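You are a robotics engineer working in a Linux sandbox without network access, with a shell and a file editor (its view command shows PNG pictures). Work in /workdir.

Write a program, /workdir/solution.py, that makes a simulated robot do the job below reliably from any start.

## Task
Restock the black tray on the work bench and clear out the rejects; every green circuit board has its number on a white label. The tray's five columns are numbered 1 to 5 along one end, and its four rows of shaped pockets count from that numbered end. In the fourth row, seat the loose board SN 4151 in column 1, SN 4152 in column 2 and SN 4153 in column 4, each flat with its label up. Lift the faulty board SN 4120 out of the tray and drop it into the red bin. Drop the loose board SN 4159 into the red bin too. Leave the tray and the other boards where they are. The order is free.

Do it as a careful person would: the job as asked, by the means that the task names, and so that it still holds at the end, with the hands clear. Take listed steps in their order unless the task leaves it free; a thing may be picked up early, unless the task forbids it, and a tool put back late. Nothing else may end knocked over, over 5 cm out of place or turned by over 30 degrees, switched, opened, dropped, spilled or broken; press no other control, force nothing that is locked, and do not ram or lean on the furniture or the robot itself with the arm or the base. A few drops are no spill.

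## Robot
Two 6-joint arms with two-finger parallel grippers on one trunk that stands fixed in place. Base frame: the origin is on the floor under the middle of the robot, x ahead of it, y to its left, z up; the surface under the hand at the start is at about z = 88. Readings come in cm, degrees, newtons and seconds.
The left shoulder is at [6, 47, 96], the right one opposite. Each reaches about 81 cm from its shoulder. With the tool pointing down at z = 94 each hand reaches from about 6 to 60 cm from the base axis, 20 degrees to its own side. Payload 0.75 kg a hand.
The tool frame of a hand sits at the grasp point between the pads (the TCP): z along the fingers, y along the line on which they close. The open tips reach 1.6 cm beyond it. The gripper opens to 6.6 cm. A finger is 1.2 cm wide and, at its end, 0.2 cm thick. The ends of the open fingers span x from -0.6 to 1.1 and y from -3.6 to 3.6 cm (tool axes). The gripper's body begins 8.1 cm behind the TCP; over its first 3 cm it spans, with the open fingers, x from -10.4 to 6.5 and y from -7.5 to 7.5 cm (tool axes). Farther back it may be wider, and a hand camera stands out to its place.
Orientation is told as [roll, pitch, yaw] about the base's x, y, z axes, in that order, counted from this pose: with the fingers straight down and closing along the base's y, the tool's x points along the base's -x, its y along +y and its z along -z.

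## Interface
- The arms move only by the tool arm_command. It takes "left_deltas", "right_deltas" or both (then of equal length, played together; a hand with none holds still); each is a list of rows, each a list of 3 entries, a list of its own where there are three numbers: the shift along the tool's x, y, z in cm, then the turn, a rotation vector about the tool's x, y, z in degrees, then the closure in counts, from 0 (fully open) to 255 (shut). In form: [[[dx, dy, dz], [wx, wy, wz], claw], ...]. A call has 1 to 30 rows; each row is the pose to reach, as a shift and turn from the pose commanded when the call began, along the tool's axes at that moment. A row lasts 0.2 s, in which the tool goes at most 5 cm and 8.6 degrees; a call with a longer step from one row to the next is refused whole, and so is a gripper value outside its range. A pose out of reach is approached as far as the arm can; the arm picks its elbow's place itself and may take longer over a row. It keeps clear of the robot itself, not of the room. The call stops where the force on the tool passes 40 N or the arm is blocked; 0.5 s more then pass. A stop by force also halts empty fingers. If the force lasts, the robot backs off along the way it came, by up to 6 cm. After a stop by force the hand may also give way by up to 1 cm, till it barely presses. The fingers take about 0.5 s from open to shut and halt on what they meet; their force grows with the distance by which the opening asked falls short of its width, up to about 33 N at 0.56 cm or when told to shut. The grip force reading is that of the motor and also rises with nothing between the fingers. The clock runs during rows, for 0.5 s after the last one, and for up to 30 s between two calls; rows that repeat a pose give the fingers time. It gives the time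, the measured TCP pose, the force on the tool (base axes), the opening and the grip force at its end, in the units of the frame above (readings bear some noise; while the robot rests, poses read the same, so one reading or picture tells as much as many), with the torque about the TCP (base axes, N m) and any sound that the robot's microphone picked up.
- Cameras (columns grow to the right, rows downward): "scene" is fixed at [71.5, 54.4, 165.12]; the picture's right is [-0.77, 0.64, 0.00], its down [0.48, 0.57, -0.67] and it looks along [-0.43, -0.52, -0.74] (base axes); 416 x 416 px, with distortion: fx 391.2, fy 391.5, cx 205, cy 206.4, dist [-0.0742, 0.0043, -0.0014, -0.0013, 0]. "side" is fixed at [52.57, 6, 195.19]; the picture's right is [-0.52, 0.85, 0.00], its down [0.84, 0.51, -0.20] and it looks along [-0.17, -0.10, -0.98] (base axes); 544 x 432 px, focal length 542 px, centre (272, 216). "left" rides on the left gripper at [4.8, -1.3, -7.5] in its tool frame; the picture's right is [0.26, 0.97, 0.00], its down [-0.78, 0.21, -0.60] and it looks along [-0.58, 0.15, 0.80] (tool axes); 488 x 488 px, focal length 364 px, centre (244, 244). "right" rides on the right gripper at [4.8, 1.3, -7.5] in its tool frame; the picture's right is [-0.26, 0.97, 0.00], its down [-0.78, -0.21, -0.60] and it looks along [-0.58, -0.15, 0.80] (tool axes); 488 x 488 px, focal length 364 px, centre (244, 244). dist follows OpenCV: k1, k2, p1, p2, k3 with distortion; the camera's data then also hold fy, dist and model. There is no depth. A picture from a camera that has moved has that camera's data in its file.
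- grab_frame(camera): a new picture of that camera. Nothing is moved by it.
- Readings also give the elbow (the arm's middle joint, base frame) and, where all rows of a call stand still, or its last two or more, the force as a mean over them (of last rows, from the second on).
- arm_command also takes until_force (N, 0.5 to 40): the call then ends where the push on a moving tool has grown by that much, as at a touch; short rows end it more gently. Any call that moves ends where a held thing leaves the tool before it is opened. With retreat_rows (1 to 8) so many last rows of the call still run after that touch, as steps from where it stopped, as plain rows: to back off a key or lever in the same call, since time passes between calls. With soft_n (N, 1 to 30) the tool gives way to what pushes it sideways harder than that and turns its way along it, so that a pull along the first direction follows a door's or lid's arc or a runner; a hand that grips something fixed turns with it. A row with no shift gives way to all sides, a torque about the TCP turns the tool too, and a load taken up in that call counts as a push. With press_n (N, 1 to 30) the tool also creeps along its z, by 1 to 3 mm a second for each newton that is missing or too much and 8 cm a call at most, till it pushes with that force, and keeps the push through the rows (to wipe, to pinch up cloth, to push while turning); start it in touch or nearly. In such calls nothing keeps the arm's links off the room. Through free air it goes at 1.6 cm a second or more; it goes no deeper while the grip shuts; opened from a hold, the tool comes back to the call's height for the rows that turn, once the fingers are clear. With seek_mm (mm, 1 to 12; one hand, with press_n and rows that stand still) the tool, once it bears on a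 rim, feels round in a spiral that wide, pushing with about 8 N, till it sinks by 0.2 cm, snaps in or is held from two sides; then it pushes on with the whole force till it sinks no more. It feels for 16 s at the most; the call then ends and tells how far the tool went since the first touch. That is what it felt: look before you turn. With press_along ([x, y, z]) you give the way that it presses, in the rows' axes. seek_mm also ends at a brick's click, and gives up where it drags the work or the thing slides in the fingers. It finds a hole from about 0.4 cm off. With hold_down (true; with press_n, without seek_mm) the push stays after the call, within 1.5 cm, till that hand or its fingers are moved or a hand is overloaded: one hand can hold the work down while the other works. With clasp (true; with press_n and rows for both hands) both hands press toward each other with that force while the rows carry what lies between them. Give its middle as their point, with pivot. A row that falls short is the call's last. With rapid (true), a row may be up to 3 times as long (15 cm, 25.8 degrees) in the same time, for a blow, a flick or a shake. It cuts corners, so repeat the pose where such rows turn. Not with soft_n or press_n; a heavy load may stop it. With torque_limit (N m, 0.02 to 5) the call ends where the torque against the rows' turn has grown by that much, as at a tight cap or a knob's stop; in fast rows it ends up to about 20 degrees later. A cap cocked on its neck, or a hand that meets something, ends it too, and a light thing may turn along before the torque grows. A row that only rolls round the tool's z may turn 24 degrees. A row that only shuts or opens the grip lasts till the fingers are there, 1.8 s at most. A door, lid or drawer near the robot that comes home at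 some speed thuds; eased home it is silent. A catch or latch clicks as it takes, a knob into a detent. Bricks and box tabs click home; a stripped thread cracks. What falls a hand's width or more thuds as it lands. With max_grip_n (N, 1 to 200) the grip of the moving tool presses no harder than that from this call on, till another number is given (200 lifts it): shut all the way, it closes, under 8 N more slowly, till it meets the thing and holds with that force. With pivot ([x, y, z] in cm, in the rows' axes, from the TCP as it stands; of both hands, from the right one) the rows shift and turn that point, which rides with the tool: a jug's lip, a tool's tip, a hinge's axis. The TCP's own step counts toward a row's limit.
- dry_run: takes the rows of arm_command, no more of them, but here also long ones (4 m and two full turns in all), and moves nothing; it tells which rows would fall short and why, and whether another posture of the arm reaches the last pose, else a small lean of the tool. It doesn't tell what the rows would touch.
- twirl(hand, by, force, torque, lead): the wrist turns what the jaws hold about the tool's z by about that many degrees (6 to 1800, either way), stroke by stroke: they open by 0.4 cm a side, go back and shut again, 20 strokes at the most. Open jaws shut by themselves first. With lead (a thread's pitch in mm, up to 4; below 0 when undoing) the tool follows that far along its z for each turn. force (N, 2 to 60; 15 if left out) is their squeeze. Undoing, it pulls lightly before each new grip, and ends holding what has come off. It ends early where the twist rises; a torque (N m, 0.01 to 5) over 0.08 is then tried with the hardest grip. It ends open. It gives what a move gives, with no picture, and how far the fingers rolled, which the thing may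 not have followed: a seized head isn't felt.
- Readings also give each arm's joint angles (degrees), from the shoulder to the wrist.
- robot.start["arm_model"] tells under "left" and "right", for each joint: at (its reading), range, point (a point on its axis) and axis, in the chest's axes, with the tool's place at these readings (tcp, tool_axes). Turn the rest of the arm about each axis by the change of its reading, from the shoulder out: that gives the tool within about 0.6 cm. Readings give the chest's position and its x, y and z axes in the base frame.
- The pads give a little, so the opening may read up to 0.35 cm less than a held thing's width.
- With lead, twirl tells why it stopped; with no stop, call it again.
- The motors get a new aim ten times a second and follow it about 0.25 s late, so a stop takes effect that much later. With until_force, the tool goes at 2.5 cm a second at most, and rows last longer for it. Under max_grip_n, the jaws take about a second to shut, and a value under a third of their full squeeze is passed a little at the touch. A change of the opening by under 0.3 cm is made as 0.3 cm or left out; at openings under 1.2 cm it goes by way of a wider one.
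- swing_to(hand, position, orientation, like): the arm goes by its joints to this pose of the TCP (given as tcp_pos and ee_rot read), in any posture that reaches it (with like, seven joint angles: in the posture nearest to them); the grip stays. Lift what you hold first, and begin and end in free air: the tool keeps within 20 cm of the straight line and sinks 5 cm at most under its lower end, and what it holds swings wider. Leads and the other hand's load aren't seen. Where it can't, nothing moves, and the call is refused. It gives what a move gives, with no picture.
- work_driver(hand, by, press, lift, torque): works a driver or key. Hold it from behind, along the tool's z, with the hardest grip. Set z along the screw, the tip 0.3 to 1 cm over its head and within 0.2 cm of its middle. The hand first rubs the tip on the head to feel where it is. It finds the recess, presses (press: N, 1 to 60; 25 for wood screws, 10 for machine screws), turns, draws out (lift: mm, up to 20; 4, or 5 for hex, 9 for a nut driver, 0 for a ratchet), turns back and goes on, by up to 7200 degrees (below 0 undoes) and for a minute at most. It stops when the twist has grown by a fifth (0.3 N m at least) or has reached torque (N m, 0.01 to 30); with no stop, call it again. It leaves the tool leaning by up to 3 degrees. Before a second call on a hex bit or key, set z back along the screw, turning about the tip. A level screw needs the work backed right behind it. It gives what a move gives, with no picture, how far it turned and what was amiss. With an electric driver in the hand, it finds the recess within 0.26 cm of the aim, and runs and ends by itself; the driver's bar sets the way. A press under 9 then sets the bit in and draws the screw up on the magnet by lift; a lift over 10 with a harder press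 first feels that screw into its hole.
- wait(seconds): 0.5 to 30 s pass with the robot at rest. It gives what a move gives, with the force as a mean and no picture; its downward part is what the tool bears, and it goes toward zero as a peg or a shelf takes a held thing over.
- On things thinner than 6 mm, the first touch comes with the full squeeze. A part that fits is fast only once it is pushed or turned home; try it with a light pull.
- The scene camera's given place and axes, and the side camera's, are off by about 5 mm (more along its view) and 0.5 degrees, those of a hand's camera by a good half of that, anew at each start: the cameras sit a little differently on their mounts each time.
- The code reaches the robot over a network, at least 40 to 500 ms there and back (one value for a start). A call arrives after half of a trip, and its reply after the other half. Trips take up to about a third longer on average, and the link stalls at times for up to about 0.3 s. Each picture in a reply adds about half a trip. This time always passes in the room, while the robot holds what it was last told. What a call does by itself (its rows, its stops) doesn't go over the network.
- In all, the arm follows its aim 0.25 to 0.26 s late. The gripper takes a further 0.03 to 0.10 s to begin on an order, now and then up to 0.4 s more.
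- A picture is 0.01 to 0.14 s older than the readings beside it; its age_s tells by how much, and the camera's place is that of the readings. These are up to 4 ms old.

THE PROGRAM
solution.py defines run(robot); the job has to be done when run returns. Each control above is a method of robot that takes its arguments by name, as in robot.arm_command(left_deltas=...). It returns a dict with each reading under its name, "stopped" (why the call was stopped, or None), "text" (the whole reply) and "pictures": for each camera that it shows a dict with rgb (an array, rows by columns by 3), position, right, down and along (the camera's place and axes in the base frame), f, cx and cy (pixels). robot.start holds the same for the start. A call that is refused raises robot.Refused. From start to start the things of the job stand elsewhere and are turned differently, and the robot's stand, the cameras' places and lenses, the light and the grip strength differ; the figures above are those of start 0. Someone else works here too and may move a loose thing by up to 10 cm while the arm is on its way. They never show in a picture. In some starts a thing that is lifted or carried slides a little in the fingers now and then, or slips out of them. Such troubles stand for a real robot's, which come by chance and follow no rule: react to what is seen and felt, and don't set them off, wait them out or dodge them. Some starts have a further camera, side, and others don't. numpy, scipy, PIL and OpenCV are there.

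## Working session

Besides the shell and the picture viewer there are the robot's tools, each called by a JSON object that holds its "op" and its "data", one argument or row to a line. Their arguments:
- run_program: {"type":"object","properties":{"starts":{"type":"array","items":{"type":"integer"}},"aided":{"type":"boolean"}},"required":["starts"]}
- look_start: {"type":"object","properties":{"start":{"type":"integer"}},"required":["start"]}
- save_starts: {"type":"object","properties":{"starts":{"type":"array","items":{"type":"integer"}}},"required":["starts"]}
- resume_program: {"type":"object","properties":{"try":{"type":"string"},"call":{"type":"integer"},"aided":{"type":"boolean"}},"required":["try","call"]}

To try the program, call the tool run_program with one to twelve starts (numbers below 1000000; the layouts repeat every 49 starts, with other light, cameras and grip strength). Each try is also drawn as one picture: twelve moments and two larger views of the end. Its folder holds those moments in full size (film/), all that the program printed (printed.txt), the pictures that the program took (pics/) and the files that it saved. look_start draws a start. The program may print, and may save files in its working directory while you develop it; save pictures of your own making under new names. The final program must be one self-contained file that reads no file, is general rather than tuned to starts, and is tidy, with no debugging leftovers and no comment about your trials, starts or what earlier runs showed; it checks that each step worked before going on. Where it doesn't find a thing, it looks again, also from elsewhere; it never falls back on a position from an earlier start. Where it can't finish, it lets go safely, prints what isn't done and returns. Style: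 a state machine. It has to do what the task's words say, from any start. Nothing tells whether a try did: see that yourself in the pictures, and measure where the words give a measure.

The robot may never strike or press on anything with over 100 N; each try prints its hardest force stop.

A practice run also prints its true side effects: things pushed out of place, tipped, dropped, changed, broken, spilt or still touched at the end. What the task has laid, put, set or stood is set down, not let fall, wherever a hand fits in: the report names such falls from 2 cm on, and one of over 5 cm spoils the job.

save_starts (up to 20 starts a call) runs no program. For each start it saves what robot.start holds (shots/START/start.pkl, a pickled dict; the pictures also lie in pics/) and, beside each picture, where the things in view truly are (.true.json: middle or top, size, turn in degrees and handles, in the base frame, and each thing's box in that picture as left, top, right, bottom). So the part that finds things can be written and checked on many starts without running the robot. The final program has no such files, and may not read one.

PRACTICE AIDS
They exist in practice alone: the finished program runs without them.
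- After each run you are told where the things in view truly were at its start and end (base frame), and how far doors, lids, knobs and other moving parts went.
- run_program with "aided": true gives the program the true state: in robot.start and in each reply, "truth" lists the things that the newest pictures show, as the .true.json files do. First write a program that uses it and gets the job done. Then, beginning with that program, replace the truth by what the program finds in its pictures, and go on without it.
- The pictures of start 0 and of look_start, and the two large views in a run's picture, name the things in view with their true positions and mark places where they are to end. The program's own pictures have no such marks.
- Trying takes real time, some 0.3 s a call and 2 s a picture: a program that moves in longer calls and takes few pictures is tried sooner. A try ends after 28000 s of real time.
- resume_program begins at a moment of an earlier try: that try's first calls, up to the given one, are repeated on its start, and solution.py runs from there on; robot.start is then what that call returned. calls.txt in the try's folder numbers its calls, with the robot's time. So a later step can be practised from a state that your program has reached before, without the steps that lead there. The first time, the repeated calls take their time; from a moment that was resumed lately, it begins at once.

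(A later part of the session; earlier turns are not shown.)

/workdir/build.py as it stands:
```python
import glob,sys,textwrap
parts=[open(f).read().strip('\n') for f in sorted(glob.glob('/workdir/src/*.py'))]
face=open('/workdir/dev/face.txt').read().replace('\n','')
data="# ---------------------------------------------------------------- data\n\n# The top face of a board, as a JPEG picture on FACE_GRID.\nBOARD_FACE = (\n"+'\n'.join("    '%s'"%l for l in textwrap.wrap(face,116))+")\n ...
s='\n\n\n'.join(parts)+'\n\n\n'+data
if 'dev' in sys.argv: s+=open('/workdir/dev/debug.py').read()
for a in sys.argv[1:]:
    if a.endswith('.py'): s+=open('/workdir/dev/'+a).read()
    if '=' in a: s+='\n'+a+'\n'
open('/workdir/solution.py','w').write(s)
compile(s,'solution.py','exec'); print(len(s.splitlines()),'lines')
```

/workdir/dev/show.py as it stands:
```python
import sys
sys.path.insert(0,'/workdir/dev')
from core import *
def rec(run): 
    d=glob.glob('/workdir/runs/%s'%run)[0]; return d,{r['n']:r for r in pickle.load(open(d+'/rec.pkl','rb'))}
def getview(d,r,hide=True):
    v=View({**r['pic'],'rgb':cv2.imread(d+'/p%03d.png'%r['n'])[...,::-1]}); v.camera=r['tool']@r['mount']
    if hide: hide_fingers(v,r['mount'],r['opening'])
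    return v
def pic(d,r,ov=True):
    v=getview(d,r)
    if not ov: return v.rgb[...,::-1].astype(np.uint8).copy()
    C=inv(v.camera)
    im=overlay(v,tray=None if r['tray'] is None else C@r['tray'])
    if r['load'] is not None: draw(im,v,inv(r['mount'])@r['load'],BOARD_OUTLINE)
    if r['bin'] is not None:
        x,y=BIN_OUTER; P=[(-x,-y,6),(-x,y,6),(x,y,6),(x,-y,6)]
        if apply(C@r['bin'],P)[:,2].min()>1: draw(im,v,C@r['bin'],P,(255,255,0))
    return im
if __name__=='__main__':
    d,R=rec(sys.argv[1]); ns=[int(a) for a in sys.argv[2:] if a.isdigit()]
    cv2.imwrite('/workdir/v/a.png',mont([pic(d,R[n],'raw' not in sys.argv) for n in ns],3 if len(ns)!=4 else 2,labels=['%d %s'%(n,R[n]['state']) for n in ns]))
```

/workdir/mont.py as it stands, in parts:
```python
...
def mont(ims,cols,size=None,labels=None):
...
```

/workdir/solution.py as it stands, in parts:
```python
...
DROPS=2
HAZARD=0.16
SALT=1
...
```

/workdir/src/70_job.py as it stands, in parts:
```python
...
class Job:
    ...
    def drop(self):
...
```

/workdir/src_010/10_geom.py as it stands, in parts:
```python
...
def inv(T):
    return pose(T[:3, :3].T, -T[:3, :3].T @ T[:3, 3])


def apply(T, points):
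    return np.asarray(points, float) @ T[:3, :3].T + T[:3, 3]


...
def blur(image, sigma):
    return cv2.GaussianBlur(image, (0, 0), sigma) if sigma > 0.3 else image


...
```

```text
truly, at the start (base frame, cm): circuit board middle [52.9, -32.5, 88.7], turned 18.0 degrees; bench tray pocket D1 top [37.6, -16.9, 91.1], turned 90.0 degrees; circuit board middle [39.5, -40.5, 88.7], turned 120.0 degrees; bench tray pocket D2 top [37.6, -9.6, 91.1], turned 90.0 degrees; circuit board middle [47.0, 23.8, 88.7], turned 90.0 degrees; bench tray pocket D4 top [37.6, 5.1, 91.1], turned 90.0 degrees; circuit board middle [37.6, 12.5, 91.8], turned 90.0 degrees; rework bin middle [34.5, 28.8, 91.0], turned -90.0 degrees; circuit board middle [47.0, 32.8, 88.7], turned 90.0 degrees; red stop button middle [35.5, -69.5, 91.8], slid to 0.0 (shut 0.0, open 0.7); black far button middle [34.4, -58.0, 90.4], slid to -0.0 (shut 0.0, open 0.4); white near button middle [34.4, -53.0, 90.4], slid to -0.0 (shut 0.0, open 0.4); clamp switch middle [44.5, -61.0, 90.9], turned to 0.0 degrees (shut 0.0, open 90.0); circuit board middle [37.6, -2.2, 91.8], turned 90.0 degrees; drive switch middle [44.5, -53.5, 90.9], turned to 0.0 degrees (shut 0.0, open 90.0); circuit board middle [48.8, 12.5, 91.8], turned 90.0 degrees
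truly, at the end (base frame, cm): circuit board middle [37.8, -16.8, 91.8], turned 90.0 degrees; bench tray pocket D1 top [37.5, -16.9, 91.1], turned 90.0 degrees; circuit board middle [43.4, -34.0, 88.5], turned -91.0 degrees; bench tray pocket D2 top [37.5, -9.5, 91.1], turned 90.0 degrees; circuit board middle [37.6, 5.1, 91.8], turned 90.0 degrees; bench tray pocket D4 top [37.5, 5.2, 91.1], turned 90.0 degrees; circuit board middle [35.0, 28.8, 90.3], turned -178.0 degrees; rework bin middle [34.5, 28.8, 91.0], turned -90.0 degrees; circuit board middle [36.9, 27.8, 89.1], turned -4.0 degrees; white near button middle [34.4, -53.0, 90.4], slid to -0.0 (shut 0.0, open 0.4); drive switch middle [44.5, -53.5, 90.9], turned to 0.0 degrees (shut 0.0, open 90.0); black far button middle [34.4, -58.0, 90.4], slid to -0.0 (shut 0.0, open 0.4); clamp switch middle [44.5, -61.0, 90.9], turned to 0.0 degrees (shut 0.0, open 90.0); green start button middle [59.5, 44.0, 96.1], slid to -0.0 (shut 0.0, open 0.4); red stop button middle [35.5, -69.5, 91.8], slid to 0.0 (shut 0.0, open 0.7); tester power switch middle [59.7, 26.0, 96.6], turned to 0.0 degrees (shut 0.0, open 90.0)
truly, parts that move: red stop button slides from 0 (shut) to 7 (open) mm: 0 at the start, 0 to 0 on the way, 0 at the end; black far button slides from 0 (shut) to 4 (open) mm: -0 at the start, -0 to -0 on the way, -0 at the end; white near button slides from 0 (shut) to 4 (open) mm: -0 at the start, -0 to -0 on the way, -0 at the end; clamp switch turns from 0 (shut) to 90 (open) degrees: 0 at the start, 0 to 0 on the way, 0 at the end; drive switch turns from 0 (shut) to 90 (open) degrees: 0 at the start, 0 to 0 on the way, 0 at the end; green start button slides from 0 (shut) to 4 (open) mm: -0 at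 the start, -0 to -0 on the way, -0 at the end; tester power switch turns from 0 (shut) to 90 (open) degrees: 0 at the start, 0 to 0 on the way, 0 at the end
Setback in carry_to_bin: (drop)
Setback in carry_to_bin: (drop)
Setback in carry_to_pocket: (drop)
Setback in carry_to_pocket: (drop)
Setback in lift: the right arm was stopped: stopped in row 8 (right hand): the held thing left the tool; the commanded pose is now the measured one
Setback in carry_to_pocket: (drop)
Setback in carry_to_pocket: (drop)
Setback in carry_to_bin: (drop)
Not done: SN 4152 into row 4, column 2
pics 148 calls 539 sim 1385 real 2098

start 33: the program ran to its end; ended at 1571 s after 656 calls; force stops 0; side effects: none; picture: runs/012_start33/film.png
truly, at the start (base frame, cm): circuit board middle [45.6, -38.0, 88.7], turned 90.0 degrees; bench tray pocket D1 top [35.2, -26.7, 91.1], turned 90.0 degrees; circuit board middle [31.2, -47.3, 88.7], turned -16.0 degrees; bench tray pocket D2 top [35.2, -19.4, 91.1], turned 90.0 degrees; circuit board middle [44.6, 14.0, 88.7], turned 90.0 degrees; bench tray pocket D4 top [35.2, -4.7, 91.1], turned 90.0 degrees; circuit board middle [35.2, 2.7, 91.8], turned 90.0 degrees; rework bin middle [29.1, 20.2, 91.0], turned -177.0 degrees; circuit board middle [44.6, 23.0, 88.7], turned 90.0 degrees; circuit board middle [35.2, -12.0, 91.8], turned 90.0 degrees; circuit board middle [46.5, -19.4, 91.8], turned 90.0 degrees; green start button middle [54.5, 39.0, 96.1], slid to -0.0 (shut 0.0, open 0.4); circuit board middle [46.4, -4.6, 91.8], turned 90.0 degrees; bench tray middle [52.6, -12.0, 91.7], turned 90.0 degrees; circuit board middle [57.6, -26.7, 91.8], turned 89.0 degrees; circuit board middle [46.4, 2.7, 91.8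], turned 90.0 degrees
truly, at the end (base frame, cm): circuit board middle [35.2, -26.4, 91.8], turned 89.0 degrees; bench tray pocket D1 top [35.1, -26.6, 91.1], turned 90.0 degrees; circuit board middle [35.3, -19.4, 91.8], turned 90.0 degrees; bench tray pocket D2 top [35.1, -19.2, 91.1], turned 90.0 degrees; circuit board middle [35.3, -4.5, 91.8], turned 90.0 degrees; bench tray pocket D4 top [35.2, -4.5, 91.1], turned 90.0 degrees; circuit board middle [33.1, 11.7, 88.5], turned -87.0 degrees; rework bin middle [29.1, 20.3, 91.0], turned -176.0 degrees; circuit board middle [44.9, 20.8, 88.5], turned 81.0 degrees; white near button middle [29.4, -58.0, 90.4], slid to -0.0 (shut 0.0, open 0.4); drive switch middle [39.5, -58.5, 90.9], turned to 0.0 degrees (shut 0.0, open 90.0); green start button middle [54.5, 39.0, 96.1], slid to -0.0 (shut 0.0, open 0.4); black far button middle [29.4, -63.0, 90.4], slid to -0.0 (shut 0.0, open 0.4); clamp switch middle [39.5, -66.0, 90.9], turned to 0.0 degrees (shut 0.0, open 90.0); circuit board middle [46.5, -19.1, 91.8], turned 90.0 degrees; tester power switch middle [54.7, 21.0, 96.6], turned to 0.0 degrees (shut 0.0, open 90.0)
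truly, parts that move: green start button slides from 0 (shut) to 4 (open) mm: -0 at the start, -0 to -0 on the way, -0 at the end; tester power switch turns from 0 (shut) to 90 (open) degrees: 0 at the start, 0 to 0 on the way, 0 at the end; white near button slides from 0 (shut) to 4 (open) mm: -0 at the start, -0 to -0 on the way, -0 at the end; drive switch turns from 0 (shut) to 90 (open) degrees: 0 at the start, 0 to 0 on the way, 0 at the end; black far button slides from 0 (shut) to 4 (open) mm: -0 at the start, -0 to -0 on the way, -0 at the end; clamp switch turns from 0 (shut) to 90 (open) degrees: 0 at the start, 0 to 0 on the way, 0 at the end; test probes slides from 0 (shut) to 3 (open) mm: -0 at the start, -0 to -0 on the way, -0 at the end; red stop button slides from 0 (shut) to 7 (open) mm: 0 at the start, 0 to 0 on the way, 0 at the end
Setback in carry_to_bin: (drop)
Setback in carry_to_pocket: (drop)
Setback in carry_to_pocket: the left arm was stopped: stopped in row 7 (left hand): the held thing left the tool; the commanded pose is now the measured one
Setback in carry_to_pocket: (drop)
Setback in carry_to_pocket: (drop)
Setback in take: the board has moved
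Setback in carry_to_pocket: (drop)
Setback in release: the board is not seen to be seated
Setback in carry_to_pocket: (drop)
Setback in carry_to_pocket: (drop)
Setback in carry_to_bin: (drop)
Setback in carry_to_bin: (drop)
Not done: SN 4159 into the bin; SN 4120 into the bin
pics 184 calls 656 sim 1571 real 2096

start 9: the program ran to its end; ended at 1134 s after 562 calls; force stops 0; side effects: none; picture: runs/012_start9/film.png
truly, at the start (base frame, cm): circuit board middle [43.0, -30.6, 88.7], turned 90.0 degrees; bench tray pocket D1 top [32.6, -19.3, 91.1], turned 90.0 degrees; circuit board middle [30.8, -40.5, 88.7], turned 92.0 degrees; bench tray pocket D2 top [32.6, -12.0, 91.1], turned 90.0 degrees; circuit board middle [42.0, 21.4, 88.7], turned 90.0 degrees; bench tray pocket D4 top [32.6, 2.7, 91.1], turned 90.0 degrees; circuit board middle [32.6, 10.1, 91.8], turned 90.0 degrees; rework bin middle [29.5, 26.4, 91.0], turned -90.0 degrees; circuit board middle [42.0, 30.4, 88.7], turned 90.0 degrees; circuit board middle [32.6, -4.6, 91.8], turned 90.0 degrees; circuit board middle [43.8, 10.1, 91.8], turned 90.0 degrees; circuit board middle [43.8, 2.8, 91.8], turned 90.0 degrees; circuit board middle [43.8, -12.0, 91.8], turned 90.0 degrees; circuit board middle [55.0, 10.1, 91.8], turned 90.0 degrees; bench tray middle [50.0, -4.6, 91.7], turned 90.0 degrees; circuit board middle [55.0, 2.8, 91.8], turned 90.0 degrees
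truly, at the end (base frame, cm): circuit board middle [32.6, -19.3, 91.8], turned 90.0 degrees; bench tray pocket D1 top [32.5, -19.3, 91.1], turned 90.0 degrees; circuit board middle [32.7, -11.9, 91.8], turned 90.0 degrees; bench tray pocket D2 top [32.5, -12.0, 91.1], turned 90.0 degrees; circuit board middle [42.0, 21.2, 88.7], turned 92.0 degrees; bench tray pocket D4 top [32.5, 2.7, 91.1], turned 90.0 degrees; circuit board middle [29.3, 27.5, 89.1], turned 179.0 degrees; rework bin middle [29.5, 26.4, 91.0], turned -90.0 degrees; circuit board middle [39.9, 20.5, 89.1], turned -9.0 degrees; white near button middle [29.4, -53.0, 90.4], slid to -0.0 (shut 0.0, open 0.4); drive switch middle [39.5, -53.5, 90.9], turned to 0.0 degrees (shut 0.0, open 90.0); black far button middle [29.4, -58.0, 90.4], slid to -0.0 (shut 0.0, open 0.4); green start button middle [54.5, 44.0, 96.1], slid to -0.0 (shut 0.0, open 0.4); clamp switch middle [39.5, -61.0, 90.9], turned to 0.0 degrees (shut 0.0, open 90.0); tester power switch middle [54.7, 26.0, 96.6], turned to 0.0 degrees (shut 0.0, open 90.0); red stop button middle [30.5, -69.5, 91.8], slid to 0.0 (shut 0.0, open 0.7)
truly, parts that move: tester power switch turns from 0 (shut) to 90 (open) degrees: 0 at the start, 0 to 0 on the way, 0 at the end; green start button slides from 0 (shut) to 4 (open) mm: -0 at the start, -0 to -0 on the way, -0 at the end; white near button slides from 0 (shut) to 4 (open) mm: -0 at the start, -0 to -0 on the way, -0 at the end; drive switch turns from 0 (shut) to 90 (open) degrees: 0 at the start, 0 to 0 on the way, 0 at the end; black far button slides from 0 (shut) to 4 (open) mm: -0 at the start, -0 to -0 on the way, -0 at the end; clamp switch turns from 0 (shut) to 90 (open) degrees: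 0 at the start, 0 to 0 on the way, 0 at the end; red stop button slides from 0 (shut) to 7 (open) mm: 0 at the start, 0 to 0 on the way, 0 at the end; test probes slides from 0 (shut) to 3 (open) mm: -0 at the start, -0 to -0 on the way, -0 at the end
Setback in carry_to_bin: (drop)
Setback in carry_to_pocket: (drop)
Setback in carry_to_pocket: (drop)
Setback in carry_to_bin: (drop)
Setback in carry_to_bin: (drop)
Setback in carry_to_pocket: (drop)
Setback in take: something is in the right hand's way
Setback in take: something is in the right hand's way
Not done: SN 4153 into row 4, column 4; SN 4159 into the bin
pics 170 calls 562 sim 1134 real 1883

start 12: the program ran to its end; ended at 1360 s after 555 calls; force stops 0; side effects: low board c1 tipped; low board c1 was dropped, not set down; picture: runs/012_start12/film.png
truly, at the start (base frame, cm): circuit board middle [40.4, -36.0, 88.7], turned 86.0 degrees; bench tray pocket D1 top [37.6, -23.3, 91.1], turned 90.0 degrees; circuit board middle [38.8, -46.2, 88.7], turned -161.0 degrees; bench tray pocket D2 top [37.6, -16.0, 91.1], turned 90.0 degrees; circuit board middle [47.0, 17.4, 88.7], turned 90.0 degrees; bench tray pocket D4 top [37.6, -1.3, 91.1], turned 90.0 degrees; circuit board middle [37.6, 6.1, 91.8], turned 90.0 degrees; rework bin middle [34.5, 22.4, 91.0], turned -90.0 degrees; circuit board middle [47.0, 26.4, 88.7], turned 90.0 degrees; circuit board middle [37.6, -8.6, 91.8], turned 90.0 degrees; green start button middle [59.5, 39.0, 96.1], slid to -0.0 (shut 0.0, open 0.4); circuit board middle [48.9, -16.0, 91.8], turned 90.0 degrees; circuit board middle [48.8, -1.2, 91.8], turned 90.0 degrees; bench tray middle [55.0, -8.6, 91.7], turned 90.0 degrees; tester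 power switch middle [59.7, 21.0, 96.6], turned to 0.0 degrees (shut 0.0, open 90.0); circuit board middle [60.0, -23.3, 91.8], turned 89.0 degrees
truly, at the end (base frame, cm): circuit board middle [43.4, -37.9, 88.5], turned -39.0 degrees; bench tray pocket D1 top [37.5, -23.3, 91.1], turned 90.0 degrees; circuit board middle [37.6, -16.0, 91.8], turned 89.0 degrees; bench tray pocket D2 top [37.5, -16.0, 91.1], turned 90.0 degrees; circuit board middle [37.7, -1.3, 91.8], turned 90.0 degrees; bench tray pocket D4 top [37.6, -1.3, 91.1], turned 90.0 degrees; circuit board middle [34.8, 23.1, 90.4], turned 178.0 degrees; rework bin middle [34.5, 22.4, 91.0], turned -90.0 degrees; circuit board middle [34.5, 21.0, 89.1], turned -5.0 degrees; white near button middle [34.4, -58.0, 90.4], slid to -0.0 (shut 0.0, open 0.4); drive switch middle [44.5, -58.5, 90.9], turned to 0.0 degrees (shut 0.0, open 90.0); black far button middle [34.4, -63.0, 90.4], slid to -0.0 (shut 0.0, open 0.4); green start button middle [59.5, 39.0, 96.1], slid to -0.0 (shut 0.0, open 0.4); clamp switch middle [44.5, -66.0, 90.9], turned to 0.0 degrees (shut 0.0, open 90.0); circuit board middle [48.8, -16.0, 91.8], turned 90.0 degrees; tester power switch middle [59.7, 21.0, 96.6], turned to 0.0 degrees (shut 0.0, open 90.0)
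truly, parts that move: green start button slides from 0 (shut) to 4 (open) mm: -0 at the start, -0 to -0 on the way, -0 at the end; tester power switch turns from 0 (shut) to 90 (open) degrees: 0 at the start, 0 to 0 on the way, 0 at the end; white near button slides from 0 (shut) to 4 (open) mm: -0 at the start, -0 to -0 on the way, -0 at the end; drive switch turns from 0 (shut) to 90 (open) degrees: 0 at the start, 0 to 0 on the way, 0 at the end; black far button slides from 0 (shut) to 4 (open) mm: -0 at the start, -0 to -0 on the way, -0 at the end; clamp switch turns from 0 (shut) to 90 (open) degrees: 0 at the start, 0 to 0 on the way, 0 at the end; red stop button slides from 0 (shut) to 7 (open) mm: 0 at the start, 0 to 0 on the way, 0 at the end; red air valve turns from 0 (shut) to 90 (open) degrees: 0 at the start, 0 to 0 on the way, 0 at the end
Setback in carry_to_bin: (drop)
Setback in carry_to_bin: (drop)
Setback in carry_to_pocket: (drop)
Setback in carry_to_pocket: (drop)
Setback in carry_to_bin: (drop)
Setback in carry_to_bin: (drop)
Setback in carry_to_pocket: (drop)
Setback in carry_to_pocket: (drop)
Not done: SN 4151 into row 4, column 1
pics 162 calls 555 sim 1360 real 1912

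start 14: the program ran to its end; ended at 1510 s after 685 calls; force stops 0; side effects: none; picture: runs/012_start14/film.png
truly, at the start (base frame, cm): circuit board middle [53.0, -29.2, 88.7], turned 90.0 degrees; bench tray pocket D1 top [42.6, -17.9, 91.1], turned 90.0 degrees; circuit board middle [50.8, -40.8, 88.7], turned -9.0 degrees; bench tray pocket D2 top [42.6, -10.6, 91.1], turned 90.0 degrees; circuit board middle [52.0, 22.8, 88.7], turned 90.0 degrees; bench tray pocket D4 top [42.6, 4.1, 91.1], turned 90.0 degrees; circuit board middle [42.6, 11.5, 91.8], turned 90.0 degrees; rework bin middle [38.5, 35.2, 91.0], turned 100.0 degrees; circuit board middle [52.0, 31.8, 88.7], turned 90.0 degrees; circuit board middle [42.6, -3.2, 91.8], turned 90.0 degrees; circuit board middle [53.8, 11.5, 91.8], turned 90.0 degrees; circuit board middle [53.8, 4.2, 91.8], turned 90.0 degrees; circuit board middle [53.9, -10.6, 91.8], turned 90.0 degrees; tester power switch middle [64.7, 26.0, 96.6], turned to 0.0 degrees (shut 0.0, open 90.0); circuit board middle [65.0, 11.5, 91.8], turned 90.0 degrees; bench tray middle [60.0, -3.2, 91.7], turned 90.0 degrees
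truly, at the end (base frame, cm): circuit board middle [42.8, -17.9, 91.8], turned 90.0 degrees; bench tray pocket D1 top [42.6, -18.0, 91.1], turned 90.0 degrees; circuit board middle [42.7, -10.6, 91.8], turned 90.0 degrees; bench tray pocket D2 top [42.6, -10.6, 91.1], turned 90.0 degrees; circuit board middle [42.8, 4.1, 91.8], turned 90.0 degrees; bench tray pocket D4 top [42.6, 4.1, 91.1], turned 90.0 degrees; circuit board middle [40.2, 18.7, 90.9], turned 90.0 degrees; rework bin middle [38.5, 35.2, 91.0], turned 100.0 degrees; circuit board middle [38.9, 33.7, 89.1], turned 7.0 degrees; white near button middle [39.4, -53.0, 90.4], slid to -0.0 (shut 0.0, open 0.4); black far button middle [39.4, -58.0, 90.4], slid to -0.0 (shut 0.0, open 0.4); drive switch middle [49.5, -53.5, 90.9], turned to 0.0 degrees (shut 0.0, open 90.0); clamp switch middle [49.5, -61.0, 90.9], turned to 0.0 degrees (shut 0.0, open 90.0); red stop button middle [40.5, -69.5, 91.8], slid to 0.0 (shut 0.0, open 0.7); green start button middle [64.5, 44.0, 96.1], slid to -0.0 (shut 0.0, open 0.4); tester power switch middle [64.7, 26.0, 96.6], turned to 0.0 degrees (shut 0.0, open 90.0)
truly, parts that move: tester power switch turns from 0 (shut) to 90 (open) degrees: 0 at the start, 0 to 0 on the way, 0 at the end; green start button slides from 0 (shut) to 4 (open) mm: -0 at the start, -0 to -0 on the way, -0 at the end; white near button slides from 0 (shut) to 4 (open) mm: -0 at the start, -0 to -0 on the way, -0 at the end; black far button slides from 0 (shut) to 4 (open) mm: -0 at the start, -0 to -0 on the way, -0 at the end; drive switch turns from 0 (shut) to 90 (open) degrees: 0 at the start, 0 to 0 on the way, 0 at the end; clamp switch turns from 0 (shut) to 90 (open) degrees: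 0 at the start, 0 to 0 on the way, 0 at the end; red stop button slides from 0 (shut) to 7 (open) mm: 0 at the start, 0 to 0 on the way, 0 at the end; red air valve turns from 0 (shut) to 90 (open) degrees: 0 at the start, 0 to 0 on the way, 0 at the end
Setback in approach: the board is no longer where it was
Setback in carry_to_pocket: (drop)
Setback in carry_to_pocket: (drop)
Setback in carry_to_pocket: (drop)
Setback in carry_to_pocket: (drop)
Setback in take: something is in the right hand's way
Setback in carry_to_pocket: (drop)
Setback in carry_to_pocket: (drop)
Setback in carry_to_bin: (drop)
Setback in carry_to_bin: (drop)
Setback in carry_to_bin: (drop)
Not done: SN 4120 into the bin
pics 199 calls 685 sim 1510 real 2614

start 31: the program ran to its end; ended at 1290 s after 667 calls; force stops 0; side effects: none; picture: runs/012_start31/film.png
truly, at the start (base frame, cm): circuit board middle [43.0, -41.1, 88.7], turned 90.0 degrees; bench tray pocket D1 top [32.6, -29.8, 91.1], turned 90.0 degrees; circuit board middle [42.8, -49.8, 88.7], turned -107.0 degrees; bench tray pocket D2 top [32.6, -22.5, 91.1], turned 90.0 degrees; circuit board middle [42.0, 10.9, 88.7], turned 90.0 degrees; bench tray pocket D4 top [32.6, -7.8, 91.1], turned 90.0 degrees; circuit board middle [32.6, -0.4, 91.8], turned 90.0 degrees; rework bin middle [29.5, 15.9, 91.0], turned -90.0 degrees; circuit board middle [42.0, 19.9, 88.7], turned 90.0 degrees; circuit board middle [32.6, -15.1, 91.8], turned 90.0 degrees; green start button middle [54.5, 39.0, 96.1], slid to -0.0 (shut 0.0, open 0.4); circuit board middle [43.9, -22.5, 91.8], turned 90.0 degrees; circuit board middle [43.8, -7.7, 91.8], turned 90.0 degrees; bench tray middle [50.0, -15.1, 91.7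], turned 90.0 degrees; circuit board middle [43.8, -0.4, 91.8], turned 90.0 degrees; circuit board middle [55.0, -15.1, 91.8], turned 90.0 degrees
truly, at the end (base frame, cm): circuit board middle [32.6, -29.7, 91.8], turned 90.0 degrees; bench tray pocket D1 top [32.6, -29.8, 91.1], turned 90.0 degrees; circuit board middle [32.7, -22.4, 91.8], turned 90.0 degrees; bench tray pocket D2 top [32.6, -22.4, 91.1], turned 90.0 degrees; circuit board middle [32.7, -7.8, 91.8], turned 90.0 degrees; bench tray pocket D4 top [32.6, -7.7, 91.1], turned 90.0 degrees; circuit board middle [29.4, 12.2, 92.1], turned 164.0 degrees; rework bin middle [29.5, 15.9, 91.0], turned -90.0 degrees; circuit board middle [28.8, 15.6, 89.1], turned 3.0 degrees; white near button middle [29.4, -58.0, 90.4], slid to -0.0 (shut 0.0, open 0.4); drive switch middle [39.5, -58.5, 90.9], turned to 0.0 degrees (shut 0.0, open 90.0); green start button middle [54.5, 39.0, 96.1], slid to -0.0 (shut 0.0, open 0.4); circuit board middle [43.8, -22.5, 91.8], turned 90.0 degrees; black far button middle [29.4, -63.0, 90.4], slid to -0.0 (shut 0.0, open 0.4); circuit board middle [55.0, -29.8, 91.8], turned 89.0 degrees; clamp switch middle [39.5, -66.0, 90.9], turned to 0.0 degrees (shut 0.0, open 90.0)
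truly, parts that move: green start button slides from 0 (shut) to 4 (open) mm: -0 at the start, -0 to -0 on the way, -0 at the end; white near button slides from 0 (shut) to 4 (open) mm: -0 at the start, -0 to -0 on the way, -0 at the end; drive switch turns from 0 (shut) to 90 (open) degrees: 0 at the start, 0 to 0 on the way, 0 at the end; black far button slides from 0 (shut) to 4 (open) mm: -0 at the start, -0 to -0 on the way, -0 at the end; clamp switch turns from 0 (shut) to 90 (open) degrees: 0 at the start, 0 to 0 on the way, 0 at the end; tester power switch turns from 0 (shut) to 90 (open) degrees: 0 at the start, 0 to 0 on the way, 0 at the end; red stop button slides from 0 (shut) to 7 (open) mm: 0 at the start, 0 to 0 on the way, 0 at the end
Setback in carry_to_pocket: the right arm was stopped: stopped in row 6 (right hand): the held thing left the tool; the commanded pose is now the measured one
Setback in carry_to_pocket: (drop)
Setback in carry_to_pocket: (drop)
Setback in carry_to_pocket: (drop)
Setback in carry_to_pocket: the right arm was stopped: stopped in row 8 (right hand): the held thing left the tool; the commanded pose is now the measured one
Setback in carry_to_pocket: (drop)
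Setback in carry_to_bin: (drop)
Setback in carry_to_bin: (drop)
Setback in carry_to_pocket: (drop)
Setback in carry_to_pocket: (drop)
Setback in lift: the right arm was stopped: stopped in row 8 (right hand): the held thing left the tool; the commanded pose is now the measured one
Setback in carry_to_bin: (drop)
The job is done.
pics 185 calls 667 sim 1290 real 1751
```

```bash
cd /workdir
cat > dev/t29.py <<'E'
from show import *
cases=[(2,(33.8,-29.8,88.5)),(15,(41.2,23.5,88.5)),(23,(49,27.8,88.5)),(27,(43.4,-34,88.5)),(33,(33.1,11.7,88.5)),(33,(44.9,20.8,88.5)),(12,(43.4,-37.9,88.5)),(2,(44.3,26.8,89.2)),(36,(40.4,31.3,89.9)),(9,(39.9,20.5,89.1)),(36,(35,26.2,90.9)),(14,(40.2,18.7,90.9))]
def best(s,p,k=1):
    d,R=rec('012_start%d'%s); out=[]
    for n,r in R.items():
        for t in r['truth'] or []:
            if t['name']=='circuit board' and np.linalg.norm(np.subtract(t['centre'],p))<0.35:
                C=r['tool']@r['mount']; q=apply(inv(C),p)
                px=q[:2]/q[2]*364+244
                if q[2]>0 and 70<px[0]<420 and 60<px[1]<330: out.append((q[2]+abs(px[0]-244)/25,n,t))
    return d,R,sorted(out,key=lambda o:o[0])[:k]
if __name__=='__main__':
    ims=[];labs=[]
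    for s,p in cases:
        d,R,o=best(s,p)
        if not o: print('none',s,p); continue
        _,n,t=o[0]; print(s,n,t); ims.append(cv2.resize(pic(d,R[n],False),(400,400),interpolation=cv2.INTER_AREA)); labs.append('%d p%d %s'%(s,n,R[n]['state']))
    cv2.imwrite('v/a.png',mont(ims,4,labels=labs))
E
python3 dev/t29.py
```

```text
2 90 {'name': 'circuit board', 'centre': [33.8, -29.8, 88.5], 'size': [5.8, 9.2, 1.4], 'yaw': 141.0, 'tilt': 176, 'foot_top_z': [87.5, 89.5]}
15 137 {'name': 'circuit board', 'centre': [41.2, 23.5, 88.5], 'size': [5.8, 9.2, 1.4], 'yaw': -23.0, 'tilt': 176, 'foot_top_z': [87.5, 89.5]}
23 146 {'name': 'circuit board', 'centre': [49.0, 27.8, 88.5], 'size': [5.8, 9.2, 1.4], 'yaw': -22.0, 'tilt': 176, 'foot_top_z': [87.5, 89.5]}
27 85 {'name': 'circuit board', 'centre': [43.4, -34.0, 88.5], 'size': [5.8, 9.2, 1.4], 'yaw': -91.0, 'tilt': 176, 'foot_top_z': [87.5, 89.5]}
33 167 {'name': 'circuit board', 'centre': [33.1, 11.7, 88.5], 'size': [5.8, 9.2, 1.4], 'yaw': -87.0, 'tilt': 176, 'foot_top_z': [87.5, 89.5]}
33 37 {'name': 'circuit board', 'centre': [45.0, 20.6, 88.5], 'size': [5.8, 9.2, 1.4], 'yaw': 76.0, 'tilt': 176, 'foot_top_z': [87.5, 89.5]}
12 148 {'name': 'circuit board', 'centre': [43.4, -37.9, 88.5], 'size': [5.8, 9.2, 1.4], 'yaw': -39.0, 'tilt': 176, 'foot_top_z': [87.5, 89.5]}
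2 125 {'name': 'circuit board', 'centre': [44.3, 26.8, 89.2], 'size': [5.8, 9.2, 1.4], 'yaw': 127.0, 'tilt': 172, 'foot_top_z': [87.8, 90.5]}
36 30 {'name': 'circuit board', 'centre': [40.5, 31.1, 89.9], 'size': [5.8, 9.2, 1.4], 'yaw': -176.0, 'tilt': 15, 'foot_top_z': [88.1, 91.7]}
9 135 {'name': 'circuit board', 'centre': [39.9, 20.5, 89.1], 'size': [5.8, 9.2, 1.4], 'yaw': -9.0, 'tilt': 180, 'foot_top_z': [88.4, 89.8]}
36 132 {'name': 'circuit board', 'centre': [35.0, 26.2, 90.9], 'size': [5.8, 9.2, 1.4], 'yaw': -95.0, 'tilt': 132, 'foot_top_z': [87.8, 93.9]}
14 183 {'name': 'circuit board', 'centre': [40.2, 18.7, 90.9], 'size': [5.8, 9.2, 1.4], 'yaw': 90.0, 'tilt': 66, 'foot_top_z': [88.0, 93.9]}
```

View /workdir/v/a.png

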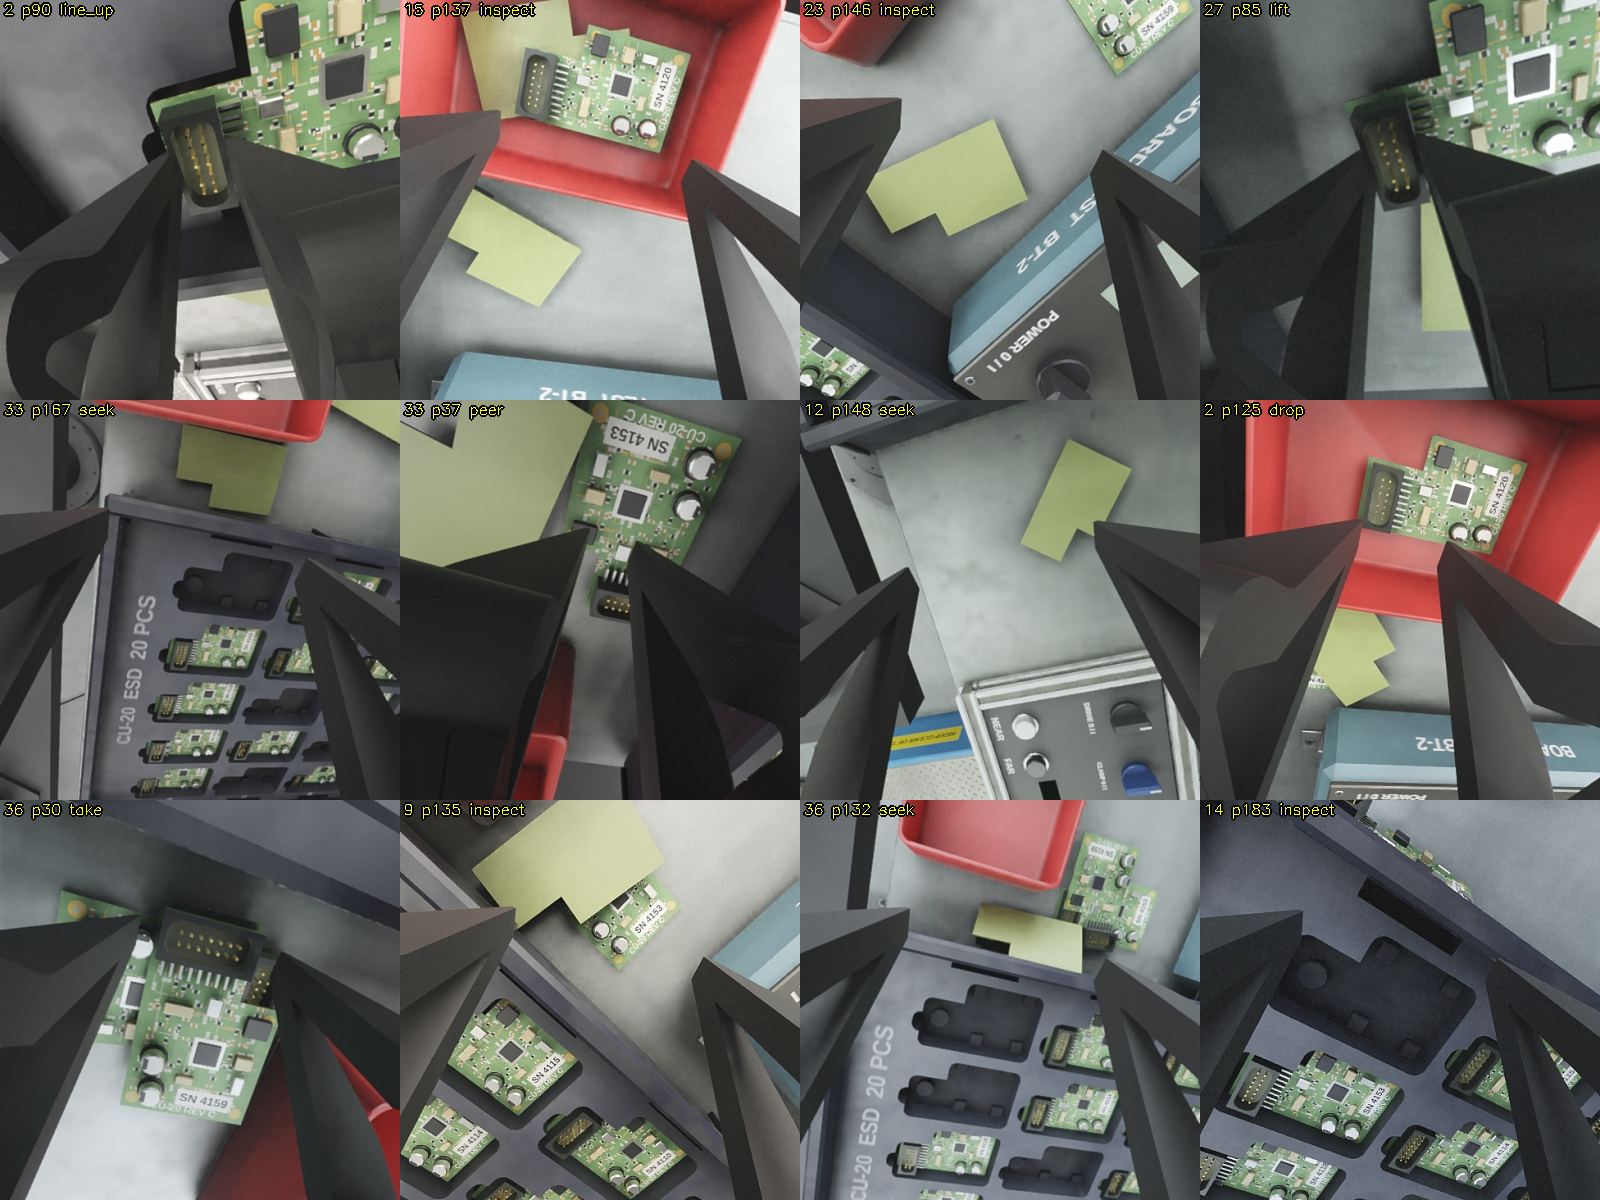

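```bash
cd /workdir
cat > dev/t30.py <<'E'
from show import *
ims=[]
for s,n in ((15,137),(23,146),(33,167),(33,37),(12,148),(9,135),(36,132),(2,125)):
    d,R=rec('012_start%d'%s); v=getview(d,R[n])
    r,g,b=cv2.split(blur(v.rgb,1.5)); y=(np.minimum(r,g)-b)/(r+g+b+90)
    im=cv2.applyColorMap(np.clip(y/0.16*255,0,255).astype(np.uint8),cv2.COLORMAP_JET)
    ims.append(cv2.resize(im,(366,366)))
cv2.imwrite('v/a.png',mont(ims,4))
E
python3 dev/t30.py
```

```text
(no output)
```

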